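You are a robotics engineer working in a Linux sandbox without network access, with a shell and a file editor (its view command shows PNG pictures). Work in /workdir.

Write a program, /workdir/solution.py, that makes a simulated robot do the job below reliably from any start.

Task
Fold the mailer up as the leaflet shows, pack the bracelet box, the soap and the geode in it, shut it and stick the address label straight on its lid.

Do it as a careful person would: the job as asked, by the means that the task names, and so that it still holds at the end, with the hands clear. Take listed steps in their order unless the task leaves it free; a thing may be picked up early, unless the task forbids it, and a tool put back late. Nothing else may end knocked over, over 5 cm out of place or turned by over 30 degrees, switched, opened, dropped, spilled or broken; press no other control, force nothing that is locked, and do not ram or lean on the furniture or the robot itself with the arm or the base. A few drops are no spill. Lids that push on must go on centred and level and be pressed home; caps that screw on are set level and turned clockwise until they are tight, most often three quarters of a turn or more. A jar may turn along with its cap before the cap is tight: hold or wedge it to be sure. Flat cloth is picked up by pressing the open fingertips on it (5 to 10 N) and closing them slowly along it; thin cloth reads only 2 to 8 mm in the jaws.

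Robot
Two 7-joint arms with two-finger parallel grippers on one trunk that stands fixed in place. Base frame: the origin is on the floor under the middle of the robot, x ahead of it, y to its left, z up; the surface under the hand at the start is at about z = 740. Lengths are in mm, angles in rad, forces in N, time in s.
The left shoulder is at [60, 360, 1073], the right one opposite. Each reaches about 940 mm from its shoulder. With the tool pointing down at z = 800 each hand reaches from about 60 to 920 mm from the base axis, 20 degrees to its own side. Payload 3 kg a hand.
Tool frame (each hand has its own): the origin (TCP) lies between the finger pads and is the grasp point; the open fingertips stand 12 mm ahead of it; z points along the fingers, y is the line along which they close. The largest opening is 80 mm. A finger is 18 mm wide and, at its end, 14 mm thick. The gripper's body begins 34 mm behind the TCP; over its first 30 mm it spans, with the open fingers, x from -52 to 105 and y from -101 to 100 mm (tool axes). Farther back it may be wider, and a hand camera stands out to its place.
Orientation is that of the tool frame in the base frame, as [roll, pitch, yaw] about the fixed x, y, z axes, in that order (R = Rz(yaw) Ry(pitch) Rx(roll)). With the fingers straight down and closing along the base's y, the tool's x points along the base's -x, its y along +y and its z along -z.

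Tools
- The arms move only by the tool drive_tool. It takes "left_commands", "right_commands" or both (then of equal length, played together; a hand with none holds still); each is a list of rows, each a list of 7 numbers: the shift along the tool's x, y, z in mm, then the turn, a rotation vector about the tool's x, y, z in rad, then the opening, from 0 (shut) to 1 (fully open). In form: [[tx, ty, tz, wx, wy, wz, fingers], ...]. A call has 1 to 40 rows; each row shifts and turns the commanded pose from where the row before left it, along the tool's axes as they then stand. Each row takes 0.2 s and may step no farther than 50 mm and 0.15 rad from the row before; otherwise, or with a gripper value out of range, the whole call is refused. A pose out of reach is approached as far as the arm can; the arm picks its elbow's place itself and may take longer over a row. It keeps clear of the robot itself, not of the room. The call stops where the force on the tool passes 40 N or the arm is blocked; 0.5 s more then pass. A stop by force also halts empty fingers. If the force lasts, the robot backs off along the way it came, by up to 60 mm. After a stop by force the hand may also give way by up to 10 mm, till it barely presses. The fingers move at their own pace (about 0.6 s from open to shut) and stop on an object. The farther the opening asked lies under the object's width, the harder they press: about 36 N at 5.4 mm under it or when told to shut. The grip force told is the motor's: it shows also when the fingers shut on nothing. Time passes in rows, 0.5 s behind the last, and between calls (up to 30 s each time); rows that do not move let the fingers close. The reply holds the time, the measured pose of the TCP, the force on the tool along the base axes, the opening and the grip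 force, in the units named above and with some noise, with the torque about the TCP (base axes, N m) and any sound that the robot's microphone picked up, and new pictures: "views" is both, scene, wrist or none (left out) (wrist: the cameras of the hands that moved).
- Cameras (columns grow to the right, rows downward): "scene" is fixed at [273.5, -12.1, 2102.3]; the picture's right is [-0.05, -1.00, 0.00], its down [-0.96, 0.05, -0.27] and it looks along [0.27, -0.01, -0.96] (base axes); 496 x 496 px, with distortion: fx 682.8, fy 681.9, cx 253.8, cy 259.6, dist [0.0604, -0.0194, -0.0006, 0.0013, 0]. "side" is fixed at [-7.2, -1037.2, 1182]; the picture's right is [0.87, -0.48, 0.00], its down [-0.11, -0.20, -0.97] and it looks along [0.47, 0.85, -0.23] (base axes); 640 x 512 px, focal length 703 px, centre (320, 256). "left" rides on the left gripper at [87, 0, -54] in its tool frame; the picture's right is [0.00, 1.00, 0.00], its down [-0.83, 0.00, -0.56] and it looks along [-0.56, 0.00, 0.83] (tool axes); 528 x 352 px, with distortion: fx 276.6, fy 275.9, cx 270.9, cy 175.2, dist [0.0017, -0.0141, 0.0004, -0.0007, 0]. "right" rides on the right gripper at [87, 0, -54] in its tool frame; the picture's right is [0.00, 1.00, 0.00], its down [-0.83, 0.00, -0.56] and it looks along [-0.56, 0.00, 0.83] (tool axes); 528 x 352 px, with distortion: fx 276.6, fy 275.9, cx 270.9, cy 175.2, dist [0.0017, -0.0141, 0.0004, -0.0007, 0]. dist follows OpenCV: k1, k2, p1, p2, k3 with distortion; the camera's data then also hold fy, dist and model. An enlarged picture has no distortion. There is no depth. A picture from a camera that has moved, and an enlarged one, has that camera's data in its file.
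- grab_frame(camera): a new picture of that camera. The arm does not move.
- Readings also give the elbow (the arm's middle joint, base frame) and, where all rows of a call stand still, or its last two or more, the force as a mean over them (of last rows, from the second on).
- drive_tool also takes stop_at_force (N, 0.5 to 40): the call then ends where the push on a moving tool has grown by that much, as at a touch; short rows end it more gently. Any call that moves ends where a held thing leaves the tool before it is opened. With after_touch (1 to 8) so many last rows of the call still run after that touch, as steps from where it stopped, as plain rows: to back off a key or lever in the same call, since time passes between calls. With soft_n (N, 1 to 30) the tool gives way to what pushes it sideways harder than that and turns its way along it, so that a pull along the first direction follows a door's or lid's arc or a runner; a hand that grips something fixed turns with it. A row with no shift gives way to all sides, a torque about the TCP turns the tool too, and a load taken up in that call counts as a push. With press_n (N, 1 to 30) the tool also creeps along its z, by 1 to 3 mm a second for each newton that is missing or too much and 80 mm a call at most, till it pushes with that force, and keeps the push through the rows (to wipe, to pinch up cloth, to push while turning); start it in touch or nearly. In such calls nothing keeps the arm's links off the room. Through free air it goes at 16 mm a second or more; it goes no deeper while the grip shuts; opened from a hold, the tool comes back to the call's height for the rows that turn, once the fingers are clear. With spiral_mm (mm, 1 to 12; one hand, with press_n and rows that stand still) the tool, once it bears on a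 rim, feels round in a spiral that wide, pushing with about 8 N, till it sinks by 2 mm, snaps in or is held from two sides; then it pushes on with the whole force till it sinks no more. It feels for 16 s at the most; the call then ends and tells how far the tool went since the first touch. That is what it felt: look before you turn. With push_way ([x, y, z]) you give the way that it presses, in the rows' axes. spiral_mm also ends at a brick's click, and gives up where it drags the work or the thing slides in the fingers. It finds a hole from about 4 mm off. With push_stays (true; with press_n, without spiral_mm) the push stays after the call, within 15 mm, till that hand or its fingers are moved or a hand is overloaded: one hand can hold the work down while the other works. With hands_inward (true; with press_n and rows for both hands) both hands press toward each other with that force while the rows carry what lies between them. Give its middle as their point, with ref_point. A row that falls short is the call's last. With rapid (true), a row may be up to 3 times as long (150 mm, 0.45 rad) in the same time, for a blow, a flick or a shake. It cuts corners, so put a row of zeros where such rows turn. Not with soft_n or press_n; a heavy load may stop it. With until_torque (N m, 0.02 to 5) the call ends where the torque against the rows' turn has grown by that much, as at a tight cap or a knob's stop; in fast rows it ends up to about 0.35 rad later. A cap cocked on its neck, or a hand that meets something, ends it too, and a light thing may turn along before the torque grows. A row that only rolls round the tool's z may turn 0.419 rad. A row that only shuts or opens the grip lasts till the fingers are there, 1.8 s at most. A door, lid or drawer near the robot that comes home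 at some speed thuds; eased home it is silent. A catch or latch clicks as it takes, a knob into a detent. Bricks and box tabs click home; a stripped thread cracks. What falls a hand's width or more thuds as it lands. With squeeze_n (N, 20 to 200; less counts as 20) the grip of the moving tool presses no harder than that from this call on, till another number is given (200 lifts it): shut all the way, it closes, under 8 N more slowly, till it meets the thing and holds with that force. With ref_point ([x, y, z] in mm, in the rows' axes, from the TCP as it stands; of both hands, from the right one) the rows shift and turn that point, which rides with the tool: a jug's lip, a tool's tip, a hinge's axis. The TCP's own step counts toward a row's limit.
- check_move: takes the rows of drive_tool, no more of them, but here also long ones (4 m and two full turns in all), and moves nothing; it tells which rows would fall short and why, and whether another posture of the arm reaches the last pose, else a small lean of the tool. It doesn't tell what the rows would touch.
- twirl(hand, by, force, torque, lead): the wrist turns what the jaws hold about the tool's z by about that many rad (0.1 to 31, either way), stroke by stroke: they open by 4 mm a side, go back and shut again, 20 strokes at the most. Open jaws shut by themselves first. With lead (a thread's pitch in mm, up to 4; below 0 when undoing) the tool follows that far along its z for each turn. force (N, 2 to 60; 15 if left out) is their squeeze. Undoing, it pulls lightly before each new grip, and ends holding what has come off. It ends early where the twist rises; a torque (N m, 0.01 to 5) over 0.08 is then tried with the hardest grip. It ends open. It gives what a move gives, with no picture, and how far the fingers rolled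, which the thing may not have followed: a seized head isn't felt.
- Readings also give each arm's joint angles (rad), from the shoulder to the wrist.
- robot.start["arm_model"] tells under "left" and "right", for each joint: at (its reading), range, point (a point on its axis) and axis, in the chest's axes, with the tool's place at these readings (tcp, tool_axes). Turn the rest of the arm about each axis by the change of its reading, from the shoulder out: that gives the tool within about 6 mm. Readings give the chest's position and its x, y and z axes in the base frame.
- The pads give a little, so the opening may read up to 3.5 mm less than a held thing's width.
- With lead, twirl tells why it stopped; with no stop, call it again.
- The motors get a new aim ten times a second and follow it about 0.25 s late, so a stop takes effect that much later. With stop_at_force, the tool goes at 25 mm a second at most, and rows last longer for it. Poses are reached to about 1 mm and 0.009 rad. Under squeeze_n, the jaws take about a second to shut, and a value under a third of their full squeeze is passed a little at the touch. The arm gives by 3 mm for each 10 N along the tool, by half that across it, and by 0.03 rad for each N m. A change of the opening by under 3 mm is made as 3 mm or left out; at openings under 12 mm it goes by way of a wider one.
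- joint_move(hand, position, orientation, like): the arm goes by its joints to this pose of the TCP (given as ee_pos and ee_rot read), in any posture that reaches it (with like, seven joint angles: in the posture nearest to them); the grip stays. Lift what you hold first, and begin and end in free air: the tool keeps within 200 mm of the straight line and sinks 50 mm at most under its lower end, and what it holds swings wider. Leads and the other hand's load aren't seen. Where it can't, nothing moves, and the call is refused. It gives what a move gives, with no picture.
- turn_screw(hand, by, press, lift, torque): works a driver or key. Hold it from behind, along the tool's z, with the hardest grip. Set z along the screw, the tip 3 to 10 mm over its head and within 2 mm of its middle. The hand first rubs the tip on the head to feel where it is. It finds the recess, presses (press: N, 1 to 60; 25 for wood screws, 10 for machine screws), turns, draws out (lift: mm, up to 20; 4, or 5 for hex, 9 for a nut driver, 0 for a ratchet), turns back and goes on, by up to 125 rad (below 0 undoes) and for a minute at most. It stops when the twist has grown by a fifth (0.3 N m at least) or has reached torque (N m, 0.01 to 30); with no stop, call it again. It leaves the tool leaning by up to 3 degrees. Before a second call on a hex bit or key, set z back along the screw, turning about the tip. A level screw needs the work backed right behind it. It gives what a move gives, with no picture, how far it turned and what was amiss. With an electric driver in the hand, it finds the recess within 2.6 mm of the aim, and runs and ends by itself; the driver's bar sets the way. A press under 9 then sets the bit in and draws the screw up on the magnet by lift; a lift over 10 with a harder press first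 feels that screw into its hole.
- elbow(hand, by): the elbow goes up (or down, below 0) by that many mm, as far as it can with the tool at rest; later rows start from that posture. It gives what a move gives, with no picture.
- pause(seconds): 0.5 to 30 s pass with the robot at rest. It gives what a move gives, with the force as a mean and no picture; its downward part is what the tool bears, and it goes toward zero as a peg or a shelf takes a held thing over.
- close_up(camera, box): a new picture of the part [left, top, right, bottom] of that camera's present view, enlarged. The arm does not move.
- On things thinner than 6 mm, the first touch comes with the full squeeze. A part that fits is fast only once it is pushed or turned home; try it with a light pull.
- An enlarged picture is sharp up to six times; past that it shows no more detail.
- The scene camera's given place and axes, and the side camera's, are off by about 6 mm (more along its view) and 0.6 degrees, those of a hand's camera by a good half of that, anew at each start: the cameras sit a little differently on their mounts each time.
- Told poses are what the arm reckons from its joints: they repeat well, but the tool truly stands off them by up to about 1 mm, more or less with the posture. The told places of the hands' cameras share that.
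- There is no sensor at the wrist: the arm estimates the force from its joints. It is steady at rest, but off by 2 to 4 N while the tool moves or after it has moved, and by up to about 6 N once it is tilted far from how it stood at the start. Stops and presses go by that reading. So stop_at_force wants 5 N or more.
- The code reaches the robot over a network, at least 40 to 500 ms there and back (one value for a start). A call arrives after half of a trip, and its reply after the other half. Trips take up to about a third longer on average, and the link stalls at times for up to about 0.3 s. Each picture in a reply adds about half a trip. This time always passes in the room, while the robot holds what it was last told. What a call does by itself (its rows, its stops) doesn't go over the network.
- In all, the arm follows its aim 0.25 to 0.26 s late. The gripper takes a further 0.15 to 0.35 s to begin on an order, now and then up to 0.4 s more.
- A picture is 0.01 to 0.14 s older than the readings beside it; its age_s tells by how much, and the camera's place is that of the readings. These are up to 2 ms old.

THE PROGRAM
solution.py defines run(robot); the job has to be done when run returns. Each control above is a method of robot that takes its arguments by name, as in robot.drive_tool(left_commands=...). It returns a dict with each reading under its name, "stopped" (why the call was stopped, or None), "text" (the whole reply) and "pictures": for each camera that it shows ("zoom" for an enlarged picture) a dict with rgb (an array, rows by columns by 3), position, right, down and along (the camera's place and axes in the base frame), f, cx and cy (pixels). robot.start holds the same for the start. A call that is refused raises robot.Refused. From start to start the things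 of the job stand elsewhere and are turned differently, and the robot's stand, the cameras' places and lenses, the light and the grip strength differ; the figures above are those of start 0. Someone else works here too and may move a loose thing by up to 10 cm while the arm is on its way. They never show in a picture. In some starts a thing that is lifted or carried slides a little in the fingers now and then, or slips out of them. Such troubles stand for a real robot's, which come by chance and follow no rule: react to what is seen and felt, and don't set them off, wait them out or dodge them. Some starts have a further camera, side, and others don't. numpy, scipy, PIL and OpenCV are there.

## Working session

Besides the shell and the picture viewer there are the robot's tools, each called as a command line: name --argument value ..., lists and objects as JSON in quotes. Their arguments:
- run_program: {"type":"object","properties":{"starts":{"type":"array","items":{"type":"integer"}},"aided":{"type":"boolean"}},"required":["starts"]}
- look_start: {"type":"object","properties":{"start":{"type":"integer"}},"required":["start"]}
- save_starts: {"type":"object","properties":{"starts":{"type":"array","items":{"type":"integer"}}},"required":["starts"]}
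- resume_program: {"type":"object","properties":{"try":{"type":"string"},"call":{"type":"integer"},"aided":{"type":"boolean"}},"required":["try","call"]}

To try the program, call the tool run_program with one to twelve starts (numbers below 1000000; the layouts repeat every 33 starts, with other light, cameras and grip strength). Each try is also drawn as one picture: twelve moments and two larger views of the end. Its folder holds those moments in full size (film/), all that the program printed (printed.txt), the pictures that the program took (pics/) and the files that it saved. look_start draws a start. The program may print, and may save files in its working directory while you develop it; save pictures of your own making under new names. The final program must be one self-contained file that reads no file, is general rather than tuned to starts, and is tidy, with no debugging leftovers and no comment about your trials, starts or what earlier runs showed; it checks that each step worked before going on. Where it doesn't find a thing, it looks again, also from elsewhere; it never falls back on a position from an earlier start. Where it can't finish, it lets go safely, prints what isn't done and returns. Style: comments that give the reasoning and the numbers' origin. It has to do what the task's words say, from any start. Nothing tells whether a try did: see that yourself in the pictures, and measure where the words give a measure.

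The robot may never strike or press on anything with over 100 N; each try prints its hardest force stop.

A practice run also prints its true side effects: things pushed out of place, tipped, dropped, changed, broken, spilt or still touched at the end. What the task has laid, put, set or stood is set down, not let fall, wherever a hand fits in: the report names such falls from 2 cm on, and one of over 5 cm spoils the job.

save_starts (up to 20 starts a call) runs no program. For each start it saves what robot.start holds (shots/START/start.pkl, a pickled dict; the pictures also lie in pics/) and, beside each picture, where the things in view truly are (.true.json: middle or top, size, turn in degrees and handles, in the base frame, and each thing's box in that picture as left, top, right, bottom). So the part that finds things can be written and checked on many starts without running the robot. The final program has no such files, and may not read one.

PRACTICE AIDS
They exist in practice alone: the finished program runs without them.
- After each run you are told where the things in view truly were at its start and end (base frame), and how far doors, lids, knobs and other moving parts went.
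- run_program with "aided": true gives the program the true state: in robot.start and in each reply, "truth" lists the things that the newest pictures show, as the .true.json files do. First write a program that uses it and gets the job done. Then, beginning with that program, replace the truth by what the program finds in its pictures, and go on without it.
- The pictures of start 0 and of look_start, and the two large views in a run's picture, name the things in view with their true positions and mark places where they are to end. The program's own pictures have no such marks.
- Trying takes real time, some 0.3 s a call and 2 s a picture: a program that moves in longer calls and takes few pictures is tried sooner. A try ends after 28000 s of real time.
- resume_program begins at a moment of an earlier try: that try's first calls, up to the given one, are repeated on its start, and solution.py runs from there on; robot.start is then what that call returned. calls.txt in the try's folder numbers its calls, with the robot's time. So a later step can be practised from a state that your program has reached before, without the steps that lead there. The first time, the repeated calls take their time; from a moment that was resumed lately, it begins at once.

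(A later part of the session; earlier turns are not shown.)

run_program --starts '[70,75,80,85,89,91,101,112,119,30,31,32]'

```text
start 70: the program ran to its end; ended at 149 s after 105 calls; force stops 0; side effects: order soap is still touched; picture: runs/114_start70/film.png
truly, at the start (base frame, mm): mailer middle [425.0, 66.0, 742.0], turned -63.0 degrees; bracelet box middle [429.0, 374.0, 749.0], turned -98.0 degrees; mailer inside top [429.0, 68.0, 743.0], turned -63.0 degrees; soap middle [588.0, 177.0, 752.0], turned -74.0 degrees; geode middle [702.0, 223.0, 749.0], turned 25.0 degrees; address label middle [394.0, -358.0, 815.0], turned -80.0 degrees; mailer right inner wall middle [511.0, -100.0, 742.0], turned to -0.0 degrees (shut 90.0, open 0.0); mailer right wall top middle [496.0, -71.0, 742.0], turned to -0.0 degrees (shut 90.0, open 0.0); mailer right outer wall middle [482.0, -43.0, 742.0], turned to -0.0 degrees (shut 90.0, open 0.0); mailer right front ear middle [405.0, -72.0, 742.0], turned to -0.0 degrees (shut 90.0, open 0.0); mailer right back ear middle [550.0, 3.0, 741.0], turned to 0.0 degrees (shut 90.0, open 0.0); label feeder middle [453.0, -347.0, 777.0], turned -80.0 degrees; mailer right lid wing middle [619.0, 50.0, 741.0], turned to 0.0 degrees (shut 90.0, open 0.0); mailer front wall middle [352.0, 28.0, 742.0], turned to -0.0 degrees (shut 90.0, open 0.0); mailer back wall middle [499.0, 104.0, 741.0], turned to -0.0 degrees (shut 90.0, open 0.0); leaflet middle [810.0, -45.0, 873.0], turned -85.0 degrees
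truly, at the end (base frame, mm): mailer middle [425.0, 66.0, 742.0], turned -63.0 degrees; bracelet box middle [562.0, 540.0, 749.0], turned -90.0 degrees; mailer inside top [429.0, 68.0, 743.0], turned -63.0 degrees; soap middle [603.0, 324.0, 1122.0], turned -130.0 degrees; geode middle [379.0, 468.0, 749.0], turned -15.0 degrees; address label middle [394.0, -358.0, 815.0], turned -80.0 degrees; mailer right front ear middle [405.0, -72.0, 742.0], turned to 0.0 degrees (shut 90.0, open 0.0); mailer right wall top middle [496.0, -71.0, 742.0], turned to -0.0 degrees (shut 90.0, open 0.0); mailer right inner wall middle [511.0, -100.0, 742.0], turned to -0.0 degrees (shut 90.0, open 0.0); mailer right outer wall middle [482.0, -43.0, 742.0], turned to -0.0 degrees (shut 90.0, open 0.0); mailer front wall middle [352.0, 28.0, 741.0], turned to 0.0 degrees (shut 90.0, open 0.0); mailer right back ear middle [550.0, 3.0, 742.0], turned to 0.0 degrees (shut 90.0, open 0.0); label feeder middle [453.0, -347.0, 777.0], turned -80.0 degrees; mailer back wall middle [499.0, 104.0, 742.0], turned to -0.0 degrees (shut 90.0, open 0.0); mailer right lid wing middle [619.0, 50.0, 742.0], turned to 0.0 degrees (shut 90.0, open 0.0); mailer left lid wing middle [524.0, 234.0, 742.0], turned to 0.0 degrees (shut 90.0, open 0.0)
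truly, parts that move: mailer right inner wall turns from 90 (shut) to 0 (open) degrees: -0 at the start, -0 to -0 on the way, -0 at the end; mailer right wall top turns from 90 (shut) to 0 (open) degrees: -0 at the start, -0 to -0 on the way, -0 at the end; mailer right outer wall turns from 90 (shut) to 0 (open) degrees: -0 at the start, -0 to -0 on the way, -0 at the end; mailer right front ear turns from 90 (shut) to 0 (open) degrees: -0 at the start, -0 to -0 on the way, 0 at the end; mailer right back ear turns from 90 (shut) to 0 (open) degrees: 0 at the start, 0 to 0 on the way, 0 at the end; mailer right lid wing turns from 90 (shut) to 0 (open) degrees: 0 at the start, 0 to 0 on the way, 0 at the end; mailer front wall turns from 90 (shut) to 0 (open) degrees: -0 at the start, -0 to -0 on the way, 0 at the end; mailer back wall turns from 90 (shut) to 0 (open) degrees: -0 at the start, -0 to -0 on the way, -0 at the end
clear the ground: no clear way for the left hand
clear the ground: no clear way for the left hand
clear the ground: no clear way for the left hand
clear the ground: no clear way for the left hand
clear the ground: no clear way for the left hand
clear the ground: no clear way for the left hand
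clear the ground: no clear way for the left hand
clear the ground: no clear way for the left hand
clear the ground: no clear way for the left hand
clear the ground: no clear way for the left hand
clear the ground: no clear way for the left hand
clear the ground: no clear way for the left hand
Not done: clear the ground, slide the blank into place, fold the front wall, raise the end of the lid, fold the back wall, turn the box, fold the right ears, fold the left ears, raise the side flaps, roll the right wall, roll the left wall, press the side walls home, draw the box to the middle, pack the bracelet box, pack the soap, pack the geode, fold the tuck flap, fold the left wing, fold the right wing, lower the lid, shut the lid, peel the label off, lay the label on the lid, smooth the label down

start 75: the program ran to its end; ended at 1356 s after 741 calls; force stops 0; side effects: none; picture: runs/114_start75/film.png
truly, at the start (base frame, mm): mailer middle [606.0, 107.0, 741.0], turned -63.0 degrees; bracelet box middle [515.0, 383.0, 749.0], turned -169.0 degrees; mailer inside top [610.0, 109.0, 743.0], turned -63.0 degrees; soap middle [705.0, 388.0, 749.0], turned -77.0 degrees; geode middle [608.0, 437.0, 749.0], turned -6.0 degrees; address label middle [578.0, -220.0, 815.0], turned -81.0 degrees; mailer right front ear middle [585.0, -31.0, 741.0], turned to -0.0 degrees (shut 90.0, open 0.0); mailer right outer wall middle [662.0, -2.0, 741.0], turned to -0.0 degrees (shut 90.0, open 0.0); mailer right wall top middle [677.0, -31.0, 741.0], turned to 0.0 degrees (shut 90.0, open 0.0); mailer front wall middle [533.0, 70.0, 741.0], turned to 0.0 degrees (shut 90.0, open 0.0); label feeder middle [638.0, -210.0, 777.0], turned -81.0 degrees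; mailer right inner wall middle [691.0, -59.0, 741.0], turned to 0.0 degrees (shut 90.0, open 0.0); mailer left inner wall middle [522.0, 273.0, 741.0], turned to 0.0 degrees (shut 90.0, open 0.0); mailer right back ear middle [731.0, 43.0, 741.0], turned to 0.0 degrees (shut 90.0, open 0.0); mailer left wall top middle [536.0, 245.0, 741.0], turned to 0.0 degrees (shut 90.0, open 0.0); mailer back wall middle [681.0, 145.0, 741.0], turned to -0.0 degrees (shut 90.0, open 0.0)
truly, at the end (base frame, mm): mailer middle [531.0, 182.0, 741.0], turned -90.0 degrees; bracelet box middle [531.0, 226.0, 752.0], turned -90.0 degrees; mailer inside top [535.0, 182.0, 743.0], turned -90.0 degrees; soap middle [560.0, 160.0, 752.0], turned -180.0 degrees; geode middle [513.0, 157.0, 752.0], turned 2.0 degrees; address label middle [531.0, 170.0, 799.0], turned -88.0 degrees; mailer left wall top middle [531.0, 272.0, 799.0], turned to 92.8 degrees (shut 90.0, open 0.0); mailer right wall top middle [531.0, 91.0, 800.0], turned to 88.3 degrees (shut 90.0, open 0.0); mailer left front ear middle [500.0, 272.0, 769.0], turned to 89.5 degrees (shut 90.0, open 0.0); mailer left lid wing middle [531.0, 264.0, 776.0], turned to 88.9 degrees (shut 90.0, open 0.0); mailer right front ear middle [501.0, 91.0, 769.0], turned to 89.5 degrees (shut 90.0, open 0.0); mailer right lid wing middle [532.0, 99.0, 776.0], turned to 88.9 degrees (shut 90.0, open 0.0); mailer left outer wall middle [531.0, 275.0, 771.0], turned to 89.5 degrees (shut 90.0, open 0.0); mailer right outer wall middle [531.0, 88.0, 771.0], turned to 89.5 degrees (shut 90.0, open 0.0); mailer left inner wall middle [531.0, 268.0, 771.0], turned to 86.5 degrees (shut 90.0, open 0.0); mailer right inner wall middle [531.0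, 95.0, 771.0], turned to 91.0 degrees (shut 90.0, open 0.0)
truly, parts that move: mailer right front ear turns from 90 (shut) to 0 (open) degrees: -0 at the start, -4.7 to 141.6 on the way, 89.5 at the end; mailer right outer wall turns from 90 (shut) to 0 (open) degrees: -0 at the start, -0 to 90.4 on the way, 89.5 at the end; mailer right wall top turns from 90 (shut) to 0 (open) degrees: 0 at the start, -0.3 to 99 on the way, 88.3 at the end; mailer front wall turns from 90 (shut) to 0 (open) degrees: 0 at the start, 0 to 137.1 on the way, 89.4 at the end; mailer right inner wall turns from 90 (shut) to 0 (open) degrees: 0 at the start, 0 to 108.4 on the way, 91 at the end; mailer left inner wall turns from 90 (shut) to 0 (open) degrees: 0 at the start, 0 to 107.2 on the way, 86.5 at the end; mailer right back ear turns from 90 (shut) to 0 (open) degrees: 0 at the start, 0 to 139.9 on the way, 89.5 at the end; mailer left wall top turns from 90 (shut) to 0 (open) degrees: 0 at the start, -0.5 to 98.2 on the way, 92.8 at the end
Done: the mailer is folded, packed, shut and labelled.

start 80: the program ran to its end; ended at 1369 s after 726 calls; force stops 0; side effects: none; picture: runs/114_start80/film.png
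truly, at the start (base frame, mm): mailer middle [532.0, 33.0, 741.0], turned -125.0 degrees; bracelet box middle [426.0, 318.0, 749.0], turned -32.0 degrees; mailer inside top [535.0, 31.0, 743.0], turned -125.0 degrees; soap middle [699.0, 266.0, 749.0], turned 179.0 degrees; geode middle [547.0, 364.0, 749.0], turned -111.0 degrees; address label middle [412.0, -292.0, 815.0], turned -77.0 degrees; mailer lid middle [666.0, -62.0, 741.0], turned to -0.0 degrees (shut 90.0, open 0.0); mailer right lid wing middle [607.0, -146.0, 741.0], turned to 0.0 degrees (shut 90.0, open 0.0); mailer tuck flap middle [729.0, -107.0, 741.0], turned to -0.0 degrees (shut 90.0, open 0.0); mailer back wall middle [600.0, -15.0, 741.0], turned to -0.0 degrees (shut 90.0, open 0.0); mailer right back ear middle [533.0, -106.0, 741.0], turned to 0.0 degrees (shut 90.0, open 0.0); mailer left lid wing middle [726.0, 22.0, 741.0], turned to 0.0 degrees (shut 90.0, open 0.0); mailer left back ear middle [664.0, 79.0, 741.0], turned to 0.0 degrees (shut 90.0, open 0.0); mailer right outer wall middle [461.0, -67.0, 741.0], turned to -0.0 degrees (shut 90.0, open 0.0); label feeder middle [470.0, -278.0, 777.0], turned -77.0 degrees; mailer left front ear middle [531.0, 173.0, 741.0], turned to -0.0 degrees (shut 90.0, open 0.0)
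truly, at the end (base frame, mm): mailer middle [535.0, 113.0, 741.0], turned -89.0 degrees; bracelet box middle [535.0, 155.0, 752.0], turned -89.0 degrees; mailer inside top [539.0, 113.0, 743.0], turned -89.0 degrees; soap middle [561.0, 93.0, 752.0], turned 180.0 degrees; geode middle [514.0, 88.0, 752.0], turned 172.0 degrees; address label middle [536.0, 101.0, 799.0], turned -88.0 degrees; mailer left wall top middle [534.0, 203.0, 799.0], turned to 90.5 degrees (shut 90.0, open 0.0); mailer right wall top middle [536.0, 23.0, 800.0], turned to 88.2 degrees (shut 90.0, open 0.0); mailer left front ear middle [503.0, 203.0, 769.0], turned to 89.5 degrees (shut 90.0, open 0.0); mailer left lid wing middle [535.0, 195.0, 776.0], turned to 88.9 degrees (shut 90.0, open 0.0); mailer right front ear middle [506.0, 22.0, 769.0], turned to 89.5 degrees (shut 90.0, open 0.0); mailer left outer wall middle [534.0, 207.0, 771.0], turned to 89.5 degrees (shut 90.0, open 0.0); mailer right lid wing middle [537.0, 31.0, 776.0], turned to 88.9 degrees (shut 90.0, open 0.0); mailer right outer wall middle [536.0, 19.0, 771.0], turned to 89.5 degrees (shut 90.0, open 0.0); mailer left inner wall middle [534.0, 199.0, 771.0], turned to 88.8 degrees (shut 90.0, open 0.0); mailer right inner wall middle [536.0, 27.0, 771.0], turned to 91.1 degrees (shut 90.0, open 0.0)
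truly, parts that move: mailer lid turns from 90 (shut) to 0 (open) degrees: -0 at the start, -41.6 to 91.5 on the way, 91.5 at the end; mailer right lid wing turns from 90 (shut) to 0 (open) degrees: 0 at the start, 0 to 150 on the way, 88.9 at the end; mailer tuck flap turns from 90 (shut) to 0 (open) degrees: -0 at the start, -0 to 147.5 on the way, 88.1 at the end; mailer back wall turns from 90 (shut) to 0 (open) degrees: -0 at the start, -0 to 133.6 on the way, 91.1 at the end; mailer right back ear turns from 90 (shut) to 0 (open) degrees: 0 at the start, 0 to 140.8 on the way, 89.5 at the end; mailer left lid wing turns from 90 (shut) to 0 (open) degrees: 0 at the start, -5.4 to 152.1 on the way, 88.9 at the end; mailer left back ear turns from 90 (shut) to 0 (open) degrees: 0 at the start, 0 to 139.5 on the way, 89.5 at the end; mailer right outer wall turns from 90 (shut) to 0 (open) degrees: -0 at the start, -0.1 to 90.4 on the way, 89.5 at the end
Done: the mailer is folded, packed, shut and labelled.

start 85: the program ran to its end; ended at 1511 s after 778 calls; force stops 1, the hardest at 40 N; side effects: none; picture: runs/114_start85/film.png
truly, at the start (base frame, mm): mailer middle [553.0, -35.0, 741.0], turned -100.0 degrees; bracelet box middle [501.0, 275.0, 749.0], turned 54.0 degrees; mailer inside top [557.0, -36.0, 743.0], turned -100.0 degrees; soap middle [656.0, 259.0, 749.0], turned -48.0 degrees; geode middle [720.0, 174.0, 749.0], turned 99.0 degrees; address label middle [688.0, -344.0, 815.0], turned -73.0 degrees; mailer right back ear middle [614.0, -161.0, 741.0], turned to 0.0 degrees (shut 90.0, open 0.0); mailer right inner wall middle [522.0, -219.0, 741.0], turned to 0.0 degrees (shut 90.0, open 0.0); label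 feeder middle [745.0, -327.0, 777.0], turned -73.0 degrees; mailer right wall top middle [527.0, -188.0, 741.0], turned to 0.0 degrees (shut 90.0, open 0.0); mailer right outer wall middle [532.0, -156.0, 741.0], turned to -0.0 degrees (shut 90.0, open 0.0); mailer right lid wing middle [698.0, -164.0, 741.0], turned to 0.0 degrees (shut 90.0, open 0.0); mailer right front ear middle [453.0, -134.0, 741.0], turned to -0.0 degrees (shut 90.0, open 0.0); mailer back wall middle [635.0, -49.0, 741.0], turned to -0.0 degrees (shut 90.0, open 0.0); red candle middle [569.0, 554.0, 774.0], turned -90.0 degrees; mailer lid middle [715.0, -63.0, 741.0], turned to -0.0 degrees (shut 90.0, open 0.0)
truly, at the end (base frame, mm): mailer middle [538.0, 31.0, 741.0], turned -90.0 degrees; bracelet box middle [538.0, 76.0, 752.0], turned 91.0 degrees; mailer inside top [542.0, 31.0, 743.0], turned -90.0 degrees; soap middle [567.0, 11.0, 752.0], turned -179.0 degrees; geode middle [520.0, 4.0, 752.0], turned -7.0 degrees; address label middle [538.0, 20.0, 799.0], turned -88.0 degrees; mailer left wall top middle [537.0, 121.0, 799.0], turned to 90.8 degrees (shut 90.0, open 0.0); mailer right wall top middle [538.0, -59.0, 799.0], turned to 91.5 degrees (shut 90.0, open 0.0); mailer left front ear middle [506.0, 121.0, 769.0], turned to 89.5 degrees (shut 90.0, open 0.0); mailer left lid wing middle [538.0, 113.0, 776.0], turned to 88.9 degrees (shut 90.0, open 0.0); mailer right front ear middle [508.0, -59.0, 769.0], turned to 89.5 degrees (shut 90.0, open 0.0); mailer right lid wing middle [539.0, -51.0, 776.0], turned to 88.9 degrees (shut 90.0, open 0.0); mailer left outer wall middle [537.0, 124.0, 771.0], turned to 89.5 degrees (shut 90.0, open 0.0); mailer right outer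 wall middle [538.0, -63.0, 771.0], turned to 89.5 degrees (shut 90.0, open 0.0); mailer left inner wall middle [537.0, 117.0, 771.0], turned to 88.5 degrees (shut 90.0, open 0.0); mailer right inner wall middle [538.0, -55.0, 771.0], turned to 87.8 degrees (shut 90.0, open 0.0)
truly, parts that move: mailer right back ear turns from 90 (shut) to 0 (open) degrees: 0 at the start, 0 to 138.4 on the way, 89.5 at the end; mailer right inner wall turns from 90 (shut) to 0 (open) degrees: 0 at the start, 0 to 107.1 on the way, 87.8 at the end; mailer right wall top turns from 90 (shut) to 0 (open) degrees: 0 at the start, -0.3 to 99 on the way, 91.5 at the end; mailer right outer wall turns from 90 (shut) to 0 (open) degrees: -0 at the start, -0 to 90.4 on the way, 89.5 at the end; mailer right lid wing turns from 90 (shut) to 0 (open) degrees: 0 at the start, 0 to 148.6 on the way, 88.9 at the end; mailer right front ear turns from 90 (shut) to 0 (open) degrees: -0 at the start, -6.3 to 141.7 on the way, 89.5 at the end; mailer back wall turns from 90 (shut) to 0 (open) degrees: -0 at the start, -0 to 132.1 on the way, 91.1 at the end; mailer lid turns from 90 (shut) to 0 (open) degrees: -0 at the start, -40 to 91.5 on the way, 91 at the end
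fold the front wall: not right yet
Done: the mailer is folded, packed, shut and labelled.

start 89: the program ran to its end; ended at 1306 s after 710 calls; force stops 1, the hardest at 40 N; side effects: none; picture: runs/114_start89/film.png
truly, at the start (base frame, mm): mailer middle [604.0, -119.0, 741.0], turned -117.0 degrees; bracelet box middle [611.0, 264.0, 749.0], turned 56.0 degrees; mailer inside top [607.0, -121.0, 743.0], turned -117.0 degrees; soap middle [734.0, 160.0, 749.0], turned -128.0 degrees; geode middle [804.0, 74.0, 749.0], turned 93.0 degrees; address label middle [586.0, -420.0, 815.0], turned -98.0 degrees; mailer right back ear middle [625.0, -258.0, 741.0], turned to 0.0 degrees (shut 90.0, open 0.0); mailer right lid wing middle [704.0, -286.0, 741.0], turned to 0.0 degrees (shut 90.0, open 0.0); label feeder middle [646.0, -428.0, 777.0], turned -98.0 degrees; mailer right outer wall middle [548.0, -229.0, 741.0], turned to -0.0 degrees (shut 90.0, open 0.0); mailer back wall middle [678.0, -157.0, 741.0], turned to -0.0 degrees (shut 90.0, open 0.0); mailer right wall top middle [534.0, -258.0, 741.0], turned to 0.0 degrees (shut 90.0, open 0.0); mailer lid middle [750.0, -194.0, 741.0], turned to -0.0 degrees (shut 90.0, open 0.0); mailer right inner wall middle [519.0, -286.0, 741.0], turned to 0.0 degrees (shut 90.0, open 0.0); mailer tuck flap middle [820.0, -229.0, 741.0], turned to -0.0 degrees (shut 90.0, open 0.0); mailer right front ear middle [479.0, -184.0, 741.0], turned to -0.0 degrees (shut 90.0, open 0.0)
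truly, at the end (base frame, mm): mailer middle [580.0, -8.0, 741.0], turned -91.0 degrees; bracelet box middle [582.0, 34.0, 752.0], turned 89.0 degrees; mailer inside top [584.0, -8.0, 743.0], turned -91.0 degrees; soap middle [607.0, -33.0, 752.0], turned 179.0 degrees; geode middle [560.0, -34.0, 752.0], turned -11.0 degrees; address label middle [580.0, -21.0, 800.0], turned -91.0 degrees; mailer right wall top middle [578.0, -98.0, 799.0], turned to 93.2 degrees (shut 90.0, open 0.0); mailer left wall top middle [582.0, 82.0, 800.0], turned to 90.2 degrees (shut 90.0, open 0.0); mailer right lid wing middle [579.0, -91.0, 777.0], turned to 88.9 degrees (shut 90.0, open 0.0); mailer right front ear middle [547.0, -98.0, 769.0], turned to 89.5 degrees (shut 90.0, open 0.0); mailer right outer wall middle [578.0, -102.0, 771.0], turned to 89.5 degrees (shut 90.0, open 0.0); mailer left front ear middle [552.0, 83.0, 769.0], turned to 89.5 degrees (shut 90.0, open 0.0); mailer left lid wing middle [583.0, 74.0, 777.0], turned to 88.9 degrees (shut 90.0, open 0.0); mailer left outer wall middle [582.0, 85.0, 771.0], turned to 89.5 degrees (shut 90.0, open 0.0); mailer right inner wall middle [578.0, -95.0, 771.0], turned to 86.1 degrees (shut 90.0, open 0.0); mailer left inner wall middle [582.0, 78.0, 771.0], turned to 89.1 degrees (shut 90.0, open 0.0)
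truly, parts that move: mailer right back ear turns from 90 (shut) to 0 (open) degrees: 0 at the start, 0 to 138 on the way, 89.5 at the end; mailer right lid wing turns from 90 (shut) to 0 (open) degrees: 0 at the start, 0 to 148.5 on the way, 88.9 at the end; mailer right outer wall turns from 90 (shut) to 0 (open) degrees: -0 at the start, -0 to 90.4 on the way, 89.5 at the end; mailer back wall turns from 90 (shut) to 0 (open) degrees: -0 at the start, -0 to 132.3 on the way, 91.1 at the end; mailer right wall top turns from 90 (shut) to 0 (open) degrees: 0 at the start, -0.4 to 99.1 on the way, 93.2 at the end; mailer lid turns from 90 (shut) to 0 (open) degrees: -0 at the start, -40.8 to 91.5 on the way, 90.8 at the end; mailer right inner wall turns from 90 (shut) to 0 (open) degrees: 0 at the start, 0 to 109.2 on the way, 86.1 at the end; mailer tuck flap turns from 90 (shut) to 0 (open) degrees: -0 at the start, -0 to 143 on the way, 88 at the end
Done: the mailer is folded, packed, shut and labelled.

start 91: the program ran to its end; ended at 1555 s after 735 calls; force stops 1, the hardest at 40 N; side effects: none; picture: runs/114_start91/film.png
truly, at the start (base frame, mm): mailer middle [458.0, -9.0, 742.0], turned -128.0 degrees; bracelet box middle [363.0, 339.0, 749.0], turned 18.0 degrees; mailer inside top [461.0, -12.0, 743.0], turned -128.0 degrees; soap middle [678.0, 131.0, 749.0], turned 31.0 degrees; geode middle [525.0, 234.0, 749.0], turned -88.0 degrees; address label middle [527.0, -384.0, 815.0], turned -56.0 degrees; mailer right lid wing middle [524.0, -192.0, 742.0], turned to -0.0 degrees (shut 90.0, open 0.0); label feeder middle [577.0, -351.0, 777.0], turned -56.0 degrees; mailer lid middle [587.0, -111.0, 742.0],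 turned to 0.0 degrees (shut 90.0, open 0.0); mailer right back ear middle [452.0, -149.0, 742.0], turned to -0.0 degrees (shut 90.0, open 0.0); mailer tuck flap middle [648.0, -159.0, 741.0], turned to 0.0 degrees (shut 90.0, open 0.0); mailer back wall middle [523.0, -61.0, 742.0], turned to -0.0 degrees (shut 90.0, open 0.0); mailer right outer wall middle [382.0, -106.0, 742.0], turned to -0.0 degrees (shut 90.0, open 0.0); mailer right wall top middle [362.0, -132.0, 742.0], turned to -0.0 degrees (shut 90.0, open 0.0); mailer left lid wing middle [651.0, -30.0, 742.0], turned to -0.0 degrees (shut 90.0, open 0.0); mailer right inner wall middle [343.0, -157.0, 742.0], turned to -0.0 degrees (shut 90.0, open 0.0)
truly, at the end (base frame, mm): mailer middle [532.0, 74.0, 741.0], turned -90.0 degrees; bracelet box middle [531.0, 116.0, 752.0], turned 90.0 degrees; mailer inside top [536.0, 74.0, 743.0], turned -90.0 degrees; soap middle [560.0, 52.0, 752.0], turned 0.0 degrees; geode middle [514.0, 48.0, 752.0], turned -175.0 degrees; address label middle [532.0, 62.0, 799.0], turned -91.0 degrees; mailer left wall top middle [532.0, 164.0, 799.0], turned to 93.6 degrees (shut 90.0, open 0.0); mailer right wall top middle [532.0, -16.0, 800.0], turned to 90.3 degrees (shut 90.0, open 0.0); mailer left front ear middle [501.0, 164.0, 769.0], turned to 89.5 degrees (shut 90.0, open 0.0); mailer left lid wing middle [532.0, 156.0, 776.0], turned to 88.9 degrees (shut 90.0, open 0.0); mailer right front ear middle [502.0, -16.0, 769.0], turned to 89.5 degrees (shut 90.0, open 0.0); mailer left outer wall middle [532.0, 168.0, 771.0], turned to 89.5 degrees (shut 90.0, open 0.0); mailer right lid wing middle [533.0, -8.0, 776.0], turned to 88.9 degrees (shut 90.0, open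 0.0); mailer right outer wall middle [532.0, -19.0, 771.0], turned to 89.5 degrees (shut 90.0, open 0.0); mailer left inner wall middle [532.0, 160.0, 771.0], turned to 85.7 degrees (shut 90.0, open 0.0); mailer right inner wall middle [532.0, -12.0, 771.0], turned to 89.0 degrees (shut 90.0, open 0.0)
truly, parts that move: mailer right lid wing turns from 90 (shut) to 0 (open) degrees: -0 at the start, -0 to 151.1 on the way, 88.9 at the end; mailer lid turns from 90 (shut) to 0 (open) degrees: 0 at the start, -43.1 to 91.5 on the way, 91.3 at the end; mailer right back ear turns from 90 (shut) to 0 (open) degrees: -0 at the start, -0 to 140.4 on the way, 89.5 at the end; mailer tuck flap turns from 90 (shut) to 0 (open) degrees: 0 at the start, 0 to 145.4 on the way, 88 at the end; mailer back wall turns from 90 (shut) to 0 (open) degrees: -0 at the start, -0 to 133.6 on the way, 91.1 at the end; mailer right outer wall turns from 90 (shut) to 0 (open) degrees: -0 at the start, -0 to 90.5 on the way, 89.5 at the end; mailer right wall top turns from 90 (shut) to 0 (open) degrees: -0 at the start, -0.3 to 99.1 on the way, 90.3 at the end; mailer left lid wing turns from 90 (shut) to 0 (open) degrees: -0 at the start, -5.2 to 150.6 on the way, 88.9 at the end
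Done: the mailer is folded, packed, shut and labelled.

start 101: the program ran to its end; ended at 1288 s after 768 calls; force stops 2, the hardest at 47 N; side effects: none; picture: runs/114_start101/film.png
truly, at the start (base frame, mm): mailer middle [621.0, 59.0, 741.0], turned -60.0 degrees; bracelet box middle [623.0, 416.0, 749.0], turned -35.0 degrees; mailer inside top [624.0, 61.0, 743.0], turned -60.0 degrees; soap middle [863.0, 346.0, 749.0], turned 44.0 degrees; geode middle [730.0, 369.0, 749.0], turned -172.0 degrees; address label middle [732.0, -325.0, 815.0], turned -60.0 degrees; mailer left inner wall middle [528.0, 221.0, 741.0], turned to 0.0 degrees (shut 90.0, open 0.0); mailer left wall top middle [544.0, 194.0, 741.0], turned to 0.0 degrees (shut 90.0, open 0.0); mailer right front ear middle [607.0, -80.0, 741.0], turned to -0.0 degrees (shut 90.0, open 0.0); mailer front wall middle [549.0, 18.0, 741.0], turned to 0.0 degrees (shut 90.0, open 0.0); mailer left outer wall middle [560.0, 166.0, 741.0], turned to -0.0 degrees (shut 90.0, open 0.0); mailer left front ear middle [493.0, 117.0, 741.0], turned to -0.0 degrees (shut 90.0, open 0.0); mailer left back ear middle [635.0, 198.0, 741.0], turned to 0.0 degrees (shut 90.0, open 0.0); mailer right outer wall middle [682.0, -47.0, 741.0], turned to -0.0 degrees (shut 90.0, open 0.0); mailer right wall top middle [698.0, -75.0, 741.0], turned to 0.0 degrees (shut 90.0, open 0.0); mailer right inner wall middle [714.0, -103.0, 741.0], turned to 0.0 degrees (shut 90.0, open 0.0)
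truly, at the end (base frame, mm): mailer middle [598.0, 54.0, 741.0], turned -89.0 degrees; bracelet box middle [598.0, 99.0, 752.0], turned -89.0 degrees; mailer inside top [602.0, 54.0, 743.0], turned -89.0 degrees; soap middle [625.0, 34.0, 752.0], turned 0.0 degrees; geode middle [577.0, 28.0, 752.0], turned -175.0 degrees; address label middle [600.0, 43.0, 799.0], turned -87.0 degrees; mailer left wall top middle [597.0, 145.0, 800.0], turned to 89.5 degrees (shut 90.0, open 0.0); mailer right wall top middle [599.0, -36.0, 800.0], turned to 90.3 degrees (shut 90.0, open 0.0); mailer left front ear middle [567.0, 144.0, 769.0], turned to 89.5 degrees (shut 90.0, open 0.0); mailer left lid wing middle [598.0, 137.0, 776.0], turned to 89.0 degrees (shut 90.0, open 0.0); mailer left outer wall middle [597.0, 148.0, 771.0], turned to 89.5 degrees (shut 90.0, open 0.0); mailer right front ear middle [569.0, -36.0, 769.0], turned to 89.5 degrees (shut 90.0, open 0.0); mailer left inner wall middle [597.0, 141.0, 771.0], turned to 89.8 degrees (shut 90.0, open 0.0); mailer right lid wing middle [600.0, -28.0, 776.0], turned to 88.9 degrees (shut 90.0, open 0.0); mailer right outer wall middle [599.0, -39.0, 771.0], turned to 89.5 degrees (shut 90.0, open 0.0); mailer right inner wall middle [599.0, -32.0, 771.0], turned to 89.0 degrees (shut 90.0, open 0.0)
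truly, parts that move: mailer left inner wall turns from 90 (shut) to 0 (open) degrees: 0 at the start, 0 to 107.8 on the way, 89.8 at the end; mailer left wall top turns from 90 (shut) to 0 (open) degrees: 0 at the start, -0.3 to 98 on the way, 89.5 at the end; mailer right front ear turns from 90 (shut) to 0 (open) degrees: -0 at the start, -7 to 142.3 on the way, 89.5 at the end; mailer front wall turns from 90 (shut) to 0 (open) degrees: 0 at the start, 0 to 138.2 on the way, 89.4 at the end; mailer left outer wall turns from 90 (shut) to 0 (open) degrees: -0 at the start, -0.2 to 90.4 on the way, 89.5 at the end; mailer left front ear turns from 90 (shut) to 0 (open) degrees: -0 at the start, -7 to 142.5 on the way, 89.5 at the end; mailer left back ear turns from 90 (shut) to 0 (open) degrees: 0 at the start, 0 to 139.2 on the way, 89.5 at the end; mailer right outer wall turns from 90 (shut) to 0 (open) degrees: -0 at the start, -0 to 90.4 on the way, 89.5 at the end
roll the right wall: stopped in row 1 (right hand): the force on the tool passed its limit at 47 N (the readings are from after the stop); the commanded pose is now the measured one
Done: the mailer is folded, packed, shut and labelled.

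start 112: the program ran to its end; ended at 1037 s after 667 calls; force stops 0; side effects: order geode was dropped, not set down; geode was let fall 14 cm into its place; picture: runs/114_start112/film.png
truly, at the start (base frame, mm): mailer middle [595.0, 83.0, 741.0], turned -90.0 degrees; bracelet box middle [711.0, 391.0, 749.0], turned 58.0 degrees; mailer inside top [599.0, 83.0, 743.0], turned -90.0 degrees; soap middle [858.0, 267.0, 749.0], turned 78.0 degrees; geode middle [574.0, 291.0, 752.0], turned 157.0 degrees; address label middle [699.0, -288.0, 815.0], turned -112.0 degrees; mailer left front ear middle [514.0, 198.0, 741.0], turned to -0.0 degrees (shut 90.0, open 0.0); mailer left inner wall middle [596.0, 270.0, 741.0], turned to 0.0 degrees (shut 90.0, open 0.0); mailer left wall top middle [596.0, 238.0, 741.0], turned to -0.0 degrees (shut 90.0, open 0.0); mailer right front ear middle [512.0, -29.0, 741.0], turned to 0.0 degrees (shut 90.0, open 0.0); mailer left outer wall middle [596.0, 206.0, 741.0], turned to -0.0 degrees (shut 90.0, open 0.0); mailer front wall middle [512.0, 84.0, 741.0], turned to -0.0 degrees (shut 90.0, open 0.0); mailer right wall top middle [594.0, -71.0, 741.0], turned to 0.0 degrees (shut 90.0, open 0.0); mailer right outer wall middle [594.0, -39.0, 741.0], turned to 0.0 degrees (shut 90.0, open 0.0); mailer right inner wall middle [593.0, -103.0, 741.0], turned to 0.0 degrees (shut 90.0, open 0.0); mailer left back ear middle [677.0, 196.0, 742.0], turned to 0.0 degrees (shut 90.0, open 0.0)
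truly, at the end (base frame, mm): mailer middle [573.0, 92.0, 741.0], turned -91.0 degrees; bracelet box middle [576.0, 135.0, 752.0], turned 89.0 degrees; mailer inside top [577.0, 92.0, 743.0], turned -91.0 degrees; soap middle [603.0, 71.0, 752.0], turned -1.0 degrees; geode middle [657.0, 321.0, 749.0], turned -147.0 degrees; address label middle [699.0, -288.0, 815.0], turned -112.0 degrees; mailer right lid wing middle [646.0, -12.0, 849.0], turned to 0.1 degrees (shut 90.0, open 0.0); mailer left lid wing middle [650.0, 194.0, 848.0], turned to -1.5 degrees (shut 90.0, open 0.0); mailer tuck flap middle [668.0, 91.0, 922.0], turned to 19.0 degrees (shut 90.0, open 0.0); mailer right wall top middle [572.0, 2.0, 799.0], turned to 91.3 degrees (shut 90.0, open 0.0); mailer left wall top middle [574.0, 182.0, 800.0], turned to 89.6 degrees (shut 90.0, open 0.0); mailer lid middle [648.0, 91.0, 848.0], turned to -21.3 degrees (shut 90.0, open 0.0); mailer right outer wall middle [572.0, -2.0, 771.0], turned to 89.5 degrees (shut 90.0, open 0.0); mailer left outer wall middle [574.0, 185.0, 771.0], turned to 89.5 degrees (shut 90.0, open 0.0); mailer left front ear middle [544.0, 182.0, 769.0], turned to 89.5 degrees (shut 90.0, open 0.0); mailer right front ear middle [542.0, 2.0, 769.0], turned to 89.5 degrees (shut 90.0, open 0.0)
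truly, parts that move: mailer left front ear turns from 90 (shut) to 0 (open) degrees: -0 at the start, -8.3 to 142.6 on the way, 89.5 at the end; mailer left inner wall turns from 90 (shut) to 0 (open) degrees: 0 at the start, 0 to 106.9 on the way, 89.7 at the end; mailer left wall top turns from 90 (shut) to 0 (open) degrees: -0 at the start, -0.4 to 98.3 on the way, 89.6 at the end; mailer right front ear turns from 90 (shut) to 0 (open) degrees: 0 at the start, -8.3 to 141.7 on the way, 89.5 at the end; mailer left outer wall turns from 90 (shut) to 0 (open) degrees: -0 at the start, -0.2 to 90.4 on the way, 89.5 at the end; mailer front wall turns from 90 (shut) to 0 (open) degrees: -0 at the start, -0 to 138.8 on the way, 89.8 at the end; mailer right wall top turns from 90 (shut) to 0 (open) degrees: 0 at the start, -0.3 to 99.2 on the way, 91.3 at the end; mailer right outer wall turns from 90 (shut) to 0 (open) degrees: 0 at the start, -1 to 90.4 on the way, 89.5 at the end
pack the geode: the thing slipped out of the fingers
pack the geode: the geode is not found
pack the geode: the geode is not found
pack the geode: the geode is not found
pack the geode: the geode is not found
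Not done: pack the geode, fold the tuck flap, fold the left wing, fold the right wing, lower the lid, shut the lid, peel the label off, lay the label on the lid, smooth the label down

start 119: the program ran to its end; ended at 1264 s after 744 calls; force stops 1, the hardest at 40 N; side effects: none; picture: runs/114_start119/film.png
truly, at the start (base frame, mm): mailer middle [631.0, 166.0, 742.0], turned -57.0 degrees; bracelet box middle [627.0, 408.0, 749.0], turned 41.0 degrees; mailer inside top [634.0, 168.0, 743.0], turned -57.0 degrees; soap middle [838.0, 294.0, 752.0], turned 30.0 degrees; geode middle [773.0, 400.0, 749.0], turned 62.0 degrees; address label middle [501.0, -211.0, 815.0], turned -96.0 degrees; mailer left inner wall middle [528.0, 322.0, 742.0], turned to -0.0 degrees (shut 90.0, open 0.0); mailer left wall top middle [546.0, 295.0, 742.0], turned to -0.0 degrees (shut 90.0, open 0.0); mailer left front ear middle [500.0, 216.0, 741.0], turned to -0.0 degrees (shut 90.0, open 0.0); mailer left outer wall middle [563.0, 268.0, 742.0], turned to -0.0 degrees (shut 90.0, open 0.0); mailer right front ear middle [626.0, 26.0, 741.0], turned to -0.0 degrees (shut 90.0, open 0.0); label feeder middle [560.0, -217.0, 777.0], turned -96.0 degrees; mailer right wall top middle [716.0, 37.0, 742.0], turned to -0.0 degrees (shut 90.0, open 0.0); mailer right inner wall middle [734.0, 10.0, 742.0], turned to 0.0 degrees (shut 90.0, open 0.0); mailer left back ear middle [636.0, 306.0, 742.0], turned to 0.0 degrees (shut 90.0, open 0.0); mailer right outer wall middle [699.0, 64.0, 742.0], turned to -0.0 degrees (shut 90.0, open 0.0)
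truly, at the end (base frame, mm): mailer middle [580.0, 171.0, 741.0], turned -89.0 degrees; bracelet box middle [583.0, 215.0, 752.0], turned 91.0 degrees; mailer inside top [584.0, 171.0, 743.0], turned -89.0 degrees; soap middle [609.0, 151.0, 752.0], turned 1.0 degrees; geode middle [564.0, 148.0, 752.0], turned 21.0 degrees; address label middle [581.0, 159.0, 799.0], turned -90.0 degrees; mailer left wall top middle [579.0, 262.0, 799.0], turned to 92.9 degrees (shut 90.0, open 0.0); mailer right wall top middle [581.0, 81.0, 800.0], turned to 88.0 degrees (shut 90.0, open 0.0); mailer left front ear middle [549.0, 261.0, 769.0], turned to 89.5 degrees (shut 90.0, open 0.0); mailer left lid wing middle [580.0, 254.0, 776.0], turned to 88.9 degrees (shut 90.0, open 0.0); mailer right front ear middle [551.0, 81.0, 769.0], turned to 89.5 degrees (shut 90.0, open 0.0); mailer left outer wall middle [579.0, 265.0, 771.0], turned to 89.5 degrees (shut 90.0, open 0.0); mailer right lid wing middle [582.0, 89.0, 776.0], turned to 88.9 degrees (shut 90.0, open 0.0); mailer right outer wall middle [581.0, 78.0, 771.0], turned to 89.5 degrees (shut 90.0, open 0.0); mailer left inner wall middle [579.0, 258.0, 771.0], turned to 86.4 degrees (shut 90.0, open 0.0); mailer right inner wall middle [581.0, 85.0, 771.0], turned to 91.3 degrees (shut 90.0, open 0.0)
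truly, parts that move: mailer left inner wall turns from 90 (shut) to 0 (open) degrees: -0 at the start, -0 to 106.5 on the way, 86.4 at the end; mailer left wall top turns from 90 (shut) to 0 (open) degrees: -0 at the start, -0.4 to 98.2 on the way, 92.9 at the end; mailer left front ear turns from 90 (shut) to 0 (open) degrees: -0 at the start, -6 to 142.4 on the way, 89.5 at the end; mailer left outer wall turns from 90 (shut) to 0 (open) degrees: -0 at the start, -0 to 90.4 on the way, 89.5 at the end; mailer right front ear turns from 90 (shut) to 0 (open) degrees: -0 at the start, -6 to 142 on the way, 89.5 at the end; mailer right wall top turns from 90 (shut) to 0 (open) degrees: -0 at the start, -0.3 to 98.8 on the way, 88 at the end; mailer right inner wall turns from 90 (shut) to 0 (open) degrees: 0 at the start, 0 to 110.7 on the way, 91.3 at the end; mailer left back ear turns from 90 (shut) to 0 (open) degrees: 0 at the start, 0 to 140.1 on the way, 89.5 at the end
draw the box to the middle: a hand did not reach its place
Done: the mailer is folded, packed, shut and labelled.

start 30: the program ran to its end; ended at 1547 s after 735 calls; force stops 1, the hardest at 40 N; side effects: none; picture: runs/114_start30/film.png
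truly, at the start (base frame, mm): mailer middle [520.0, 41.0, 742.0], turned -114.0 degrees; bracelet box middle [724.0, 341.0, 749.0], turned -77.0 degrees; mailer inside top [524.0, 40.0, 743.0], turned -114.0 degrees; soap middle [751.0, 159.0, 749.0], turned 3.0 degrees; geode middle [515.0, 245.0, 749.0], turned 57.0 degrees; address label middle [482.0, -390.0, 815.0], turned -64.0 degrees; mailer left front ear middle [492.0, 178.0, 742.0], turned to -0.0 degrees (shut 90.0, open 0.0); mailer left inner wall middle [596.0, 212.0, 742.0], turned to -0.0 degrees (shut 90.0, open 0.0); mailer left wall top middle [583.0, 183.0, 742.0], turned to -0.0 degrees (shut 90.0, open 0.0); mailer left outer wall middle [570.0, 153.0, 742.0], turned to -0.0 degrees (shut 90.0, open 0.0); candle cup middle [472.0, 556.0, 754.0], turned 90.0 degrees; red candle middle [569.0, 554.0, 774.0], turned -90.0 degrees; label feeder middle [536.0, -364.0, 777.0], turned -64.0 degrees; mailer right back ear middle [548.0, -96.0, 742.0], turned to -0.0 degrees (shut 90.0, open 0.0); mailer right lid wing middle [628.0, -120.0, 742.0], turned to -0.0 degrees (shut 90.0, open 0.0); mailer front wall middle [445.0, 75.0, 742.0], turned to -0.0 degrees (shut 90.0, open 0.0)
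truly, at the end (base frame, mm): mailer middle [533.0, 43.0, 741.0], turned -89.0 degrees; bracelet box middle [532.0, 87.0, 752.0], turned -88.0 degrees; mailer inside top [537.0, 43.0, 743.0], turned -89.0 degrees; soap middle [561.0, 23.0, 752.0], turned 0.0 degrees; geode middle [515.0, 19.0, 752.0], turned 17.0 degrees; address label middle [532.0, 32.0, 799.0], turned -88.0 degrees; mailer left wall top middle [531.0, 134.0, 799.0], turned to 93.6 degrees (shut 90.0, open 0.0); mailer right wall top middle [534.0, -47.0, 800.0], turned to 89.9 degrees (shut 90.0, open 0.0); mailer left front ear middle [500.0, 133.0, 769.0], turned to 89.5 degrees (shut 90.0, open 0.0); mailer right front ear middle [504.0, -47.0, 769.0], turned to 89.5 degrees (shut 90.0, open 0.0); mailer left lid wing middle [532.0, 126.0, 776.0], turned to 88.9 degrees (shut 90.0, open 0.0); mailer right lid wing middle [535.0, -39.0, 776.0], turned to 88.9 degrees (shut 90.0, open 0.0); mailer left outer wall middle [531.0, 137.0, 771.0], turned to 89.5 degrees (shut 90.0, open 0.0); mailer right outer wall middle [534.0, -50.0, 771.0], turned to 89.5 degrees (shut 90.0, open 0.0); mailer left inner wall middle [531.0, 130.0, 771.0], turned to 85.7 degrees (shut 90.0, open 0.0); mailer right inner wall middle [534.0, -43.0, 771.0], turned to 89.4 degrees (shut 90.0, open 0.0)
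truly, parts that move: mailer left front ear turns from 90 (shut) to 0 (open) degrees: -0 at the start, -7.9 to 141.6 on the way, 89.5 at the end; mailer left inner wall turns from 90 (shut) to 0 (open) degrees: -0 at the start, -0 to 106.7 on the way, 85.7 at the end; mailer left wall top turns from 90 (shut) to 0 (open) degrees: -0 at the start, -0.4 to 98.8 on the way, 93.6 at the end; mailer left outer wall turns from 90 (shut) to 0 (open) degrees: -0 at the start, -0 to 90.4 on the way, 89.5 at the end; mailer right back ear turns from 90 (shut) to 0 (open) degrees: -0 at the start, -0 to 139.7 on the way, 89.5 at the end; mailer right lid wing turns from 90 (shut) to 0 (open) degrees: -0 at the start, -0 to 148.2 on the way, 88.9 at the end; mailer front wall turns from 90 (shut) to 0 (open) degrees: -0 at the start, -0 to 138.6 on the way, 89.4 at the end; mailer right inner wall turns from 90 (shut) to 0 (open) degrees: -0 at the start, -0 to 110.7 on the way, 89.4 at the end
Done: the mailer is folded, packed, shut and labelled.

start 31: the program ran to its end; ended at 1383 s after 733 calls; force stops 1, the hardest at 40 N; side effects: none; picture: runs/114_start31/film.png
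truly, at the start (base frame, mm): mailer middle [525.0, 118.0, 742.0], turned -71.0 degrees; bracelet box middle [495.0, 288.0, 752.0], turned -109.0 degrees; mailer inside top [528.0, 119.0, 743.0], turned -71.0 degrees; soap middle [628.0, 369.0, 749.0], turned -103.0 degrees; geode middle [445.0, 399.0, 749.0], turned 149.0 degrees; address label middle [632.0, -275.0, 815.0], turned -87.0 degrees; mailer left inner wall middle [464.0, 295.0, 741.0], turned to 0.0 degrees (shut 90.0, open 0.0); mailer left wall top middle [475.0, 265.0, 741.0], turned to 0.0 degrees (shut 90.0, open 0.0); mailer left outer wall middle [485.0, 234.0, 741.0], turned to -0.0 degrees (shut 90.0, open 0.0); mailer left front ear middle [411.0, 199.0, 742.0], turned to -0.0 degrees (shut 90.0, open 0.0); mailer right inner wall middle [585.0, -59.0, 742.0], turned to 0.0 degrees (shut 90.0, open 0.0); mailer right wall top middle [575.0, -29.0, 742.0], turned to 0.0 degrees (shut 90.0, open 0.0); mailer right outer wall middle [564.0, 2.0, 742.0], turned to -0.0 degrees (shut 90.0, open 0.0); mailer right back ear middle [639.0, 37.0, 741.0], turned to 0.0 degrees (shut 90.0, open 0.0); mailer left back ear middle [565.0, 252.0, 741.0], turned to 0.0 degrees (shut 90.0, open 0.0); mailer right front ear middle [484.0, -16.0, 742.0], turned to -0.0 degrees (shut 90.0, open 0.0)
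truly, at the end (base frame, mm): mailer middle [562.0, 125.0, 741.0], turned -90.0 degrees; bracelet box middle [560.0, 167.0, 752.0], turned -90.0 degrees; mailer inside top [566.0, 125.0, 743.0], turned -90.0 degrees; soap middle [590.0, 102.0, 752.0], turned -180.0 degrees; geode middle [542.0, 97.0, 752.0], turned -14.0 degrees; address label middle [563.0, 114.0, 799.0], turned -89.0 degrees; mailer left wall top middle [562.0, 216.0, 799.0], turned to 93.7 degrees (shut 90.0, open 0.0); mailer right wall top middle [563.0, 35.0, 800.0], turned to 87.7 degrees (shut 90.0, open 0.0); mailer left front ear middle [531.0, 215.0, 769.0], turned to 89.5 degrees (shut 90.0, open 0.0); mailer left lid wing middle [563.0, 208.0, 776.0], turned to 88.9 degrees (shut 90.0, open 0.0); mailer right front ear middle [532.0, 35.0, 769.0], turned to 89.5 degrees (shut 90.0, open 0.0); mailer left outer wall middle [562.0, 219.0, 771.0], turned to 89.5 degrees (shut 90.0, open 0.0); mailer right lid wing middle [563.0, 43.0, 776.0], turned to 88.9 degrees (shut 90.0, open 0.0); mailer right outer wall middle [563.0, 32.0, 771.0], turned to 89.5 degrees (shut 90.0, open 0.0); mailer left inner wall middle [562.0, 212.0, 771.0], turned to 85.6 degrees (shut 90.0, open 0.0); mailer right inner wall middle [563.0, 39.0, 771.0], turned to 91.6 degrees (shut 90.0, open 0.0)
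truly, parts that move: mailer left inner wall turns from 90 (shut) to 0 (open) degrees: 0 at the start, 0 to 104.5 on the way, 85.6 at the end; mailer left wall top turns from 90 (shut) to 0 (open) degrees: 0 at the start, -0.5 to 98.5 on the way, 93.7 at the end; mailer left outer wall turns from 90 (shut) to 0 (open) degrees: -0 at the start, -0.2 to 90.4 on the way, 89.5 at the end; mailer left front ear turns from 90 (shut) to 0 (open) degrees: -0 at the start, -5.4 to 141.4 on the way, 89.5 at the end; mailer right inner wall turns from 90 (shut) to 0 (open) degrees: 0 at the start, 0 to 110.1 on the way, 91.6 at the end; mailer right wall top turns from 90 (shut) to 0 (open) degrees: 0 at the start, -0.3 to 98.1 on the way, 87.7 at the end; mailer right outer wall turns from 90 (shut) to 0 (open) degrees: -0 at the start, -0 to 90.4 on the way, 89.5 at the end; mailer right back ear turns from 90 (shut) to 0 (open) degrees: 0 at the start, 0 to 138.5 on the way, 89.5 at the end
Done: the mailer is folded, packed, shut and labelled.

start 32: the program ran to its end; ended at 1308 s after 736 calls; force stops 1, the hardest at 40 N; side effects: none; picture: runs/114_start32/film.png
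truly, at the start (base frame, mm): mailer middle [476.0, -4.0, 741.0], turned -91.0 degrees; bracelet box middle [465.0, 376.0, 749.0], turned -63.0 degrees; mailer inside top [480.0, -4.0, 743.0], turned -91.0 degrees; soap middle [682.0, 353.0, 749.0], turned 6.0 degrees; geode middle [646.0, 265.0, 749.0], turned -105.0 degrees; address label middle [564.0, -379.0, 815.0], turned -65.0 degrees; mailer right back ear middle [555.0, -119.0, 741.0], turned to 0.0 degrees (shut 90.0, open 0.0); mailer right lid wing middle [638.0, -111.0, 741.0], turned to 0.0 degrees (shut 90.0, open 0.0); red candle middle [519.0, 604.0, 774.0], turned -90.0 degrees; mailer right outer wall middle [473.0, -126.0, 741.0], turned to -0.0 degrees (shut 90.0, open 0.0); mailer back wall middle [559.0, -6.0, 741.0], turned to -0.0 degrees (shut 90.0, open 0.0); mailer lid middle [640.0, -8.0, 741.0], turned to -0.0 degrees (shut 90.0, open 0.0); mailer right wall top middle [472.0, -159.0, 741.0], turned to 0.0 degrees (shut 90.0, open 0.0); mailer left inner wall middle [480.0, 183.0, 741.0], turned to 0.0 degrees (shut 90.0, open 0.0); mailer right inner wall middle [471.0, -191.0, 741.0], turned to 0.0 degrees (shut 90.0, open 0.0); candle cup middle [422.0, 606.0, 754.0], turned 90.0 degrees
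truly, at the end (base frame, mm): mailer middle [536.0, 55.0, 741.0], turned -90.0 degrees; bracelet box middle [535.0, 97.0, 752.0], turned -90.0 degrees; mailer inside top [540.0, 55.0, 743.0], turned -90.0 degrees; soap middle [563.0, 32.0, 752.0], turned 0.0 degrees; geode middle [513.0, 29.0, 752.0], turned -159.0 degrees; address label middle [536.0, 43.0, 799.0], turned -89.0 degrees; mailer left wall top middle [536.0, 145.0, 799.0], turned to 91.1 degrees (shut 90.0, open 0.0); mailer right wall top middle [535.0, -35.0, 800.0], turned to 89.5 degrees (shut 90.0, open 0.0); mailer left front ear middle [505.0, 145.0, 769.0], turned to 89.5 degrees (shut 90.0, open 0.0); mailer left lid wing middle [537.0, 137.0, 776.0], turned to 88.9 degrees (shut 90.0, open 0.0); mailer right front ear middle [505.0, -35.0, 769.0], turned to 89.5 degrees (shut 90.0, open 0.0); mailer right lid wing middle [536.0, -27.0, 776.0], turned to 88.9 degrees (shut 90.0, open 0.0); mailer left outer wall middle [536.0, 148.0, 771.0], turned to 89.5 degrees (shut 90.0, open 0.0); mailer right outer wall middle [535.0, -39.0, 771.0], turned to 89.5 degrees (shut 90.0, open 0.0); mailer left inner wall middle [536.0, 141.0, 771.0], turned to 88.2 degrees (shut 90.0, open 0.0); mailer right inner wall middle [535.0, -31.0, 771.0], turned to 89.8 degrees (shut 90.0, open 0.0)
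truly, parts that move: mailer right back ear turns from 90 (shut) to 0 (open) degrees: 0 at the start, 0 to 138.8 on the way, 89.5 at the end; mailer right lid wing turns from 90 (shut) to 0 (open) degrees: 0 at the start, 0 to 147.5 on the way, 88.9 at the end; mailer right outer wall turns from 90 (shut) to 0 (open) degrees: -0 at the start, -0 to 90.4 on the way, 89.5 at the end; mailer back wall turns from 90 (shut) to 0 (open) degrees: -0 at the start, -0 to 134.1 on the way, 91.1 at the end; mailer lid turns from 90 (shut) to 0 (open) degrees: -0 at the start, -42.2 to 91.5 on the way, 91.2 at the end; mailer right wall top turns from 90 (shut) to 0 (open) degrees: 0 at the start, -0.4 to 98.9 on the way, 89.5 at the end; mailer left inner wall turns from 90 (shut) to 0 (open) degrees: 0 at the start, 0 to 106.2 on the way, 88.2 at the end; mailer right inner wall turns from 90 (shut) to 0 (open) degrees: 0 at the start, 0 to 107.9 on the way, 89.8 at the end
Done: the mailer is folded, packed, shut and labelled.
```

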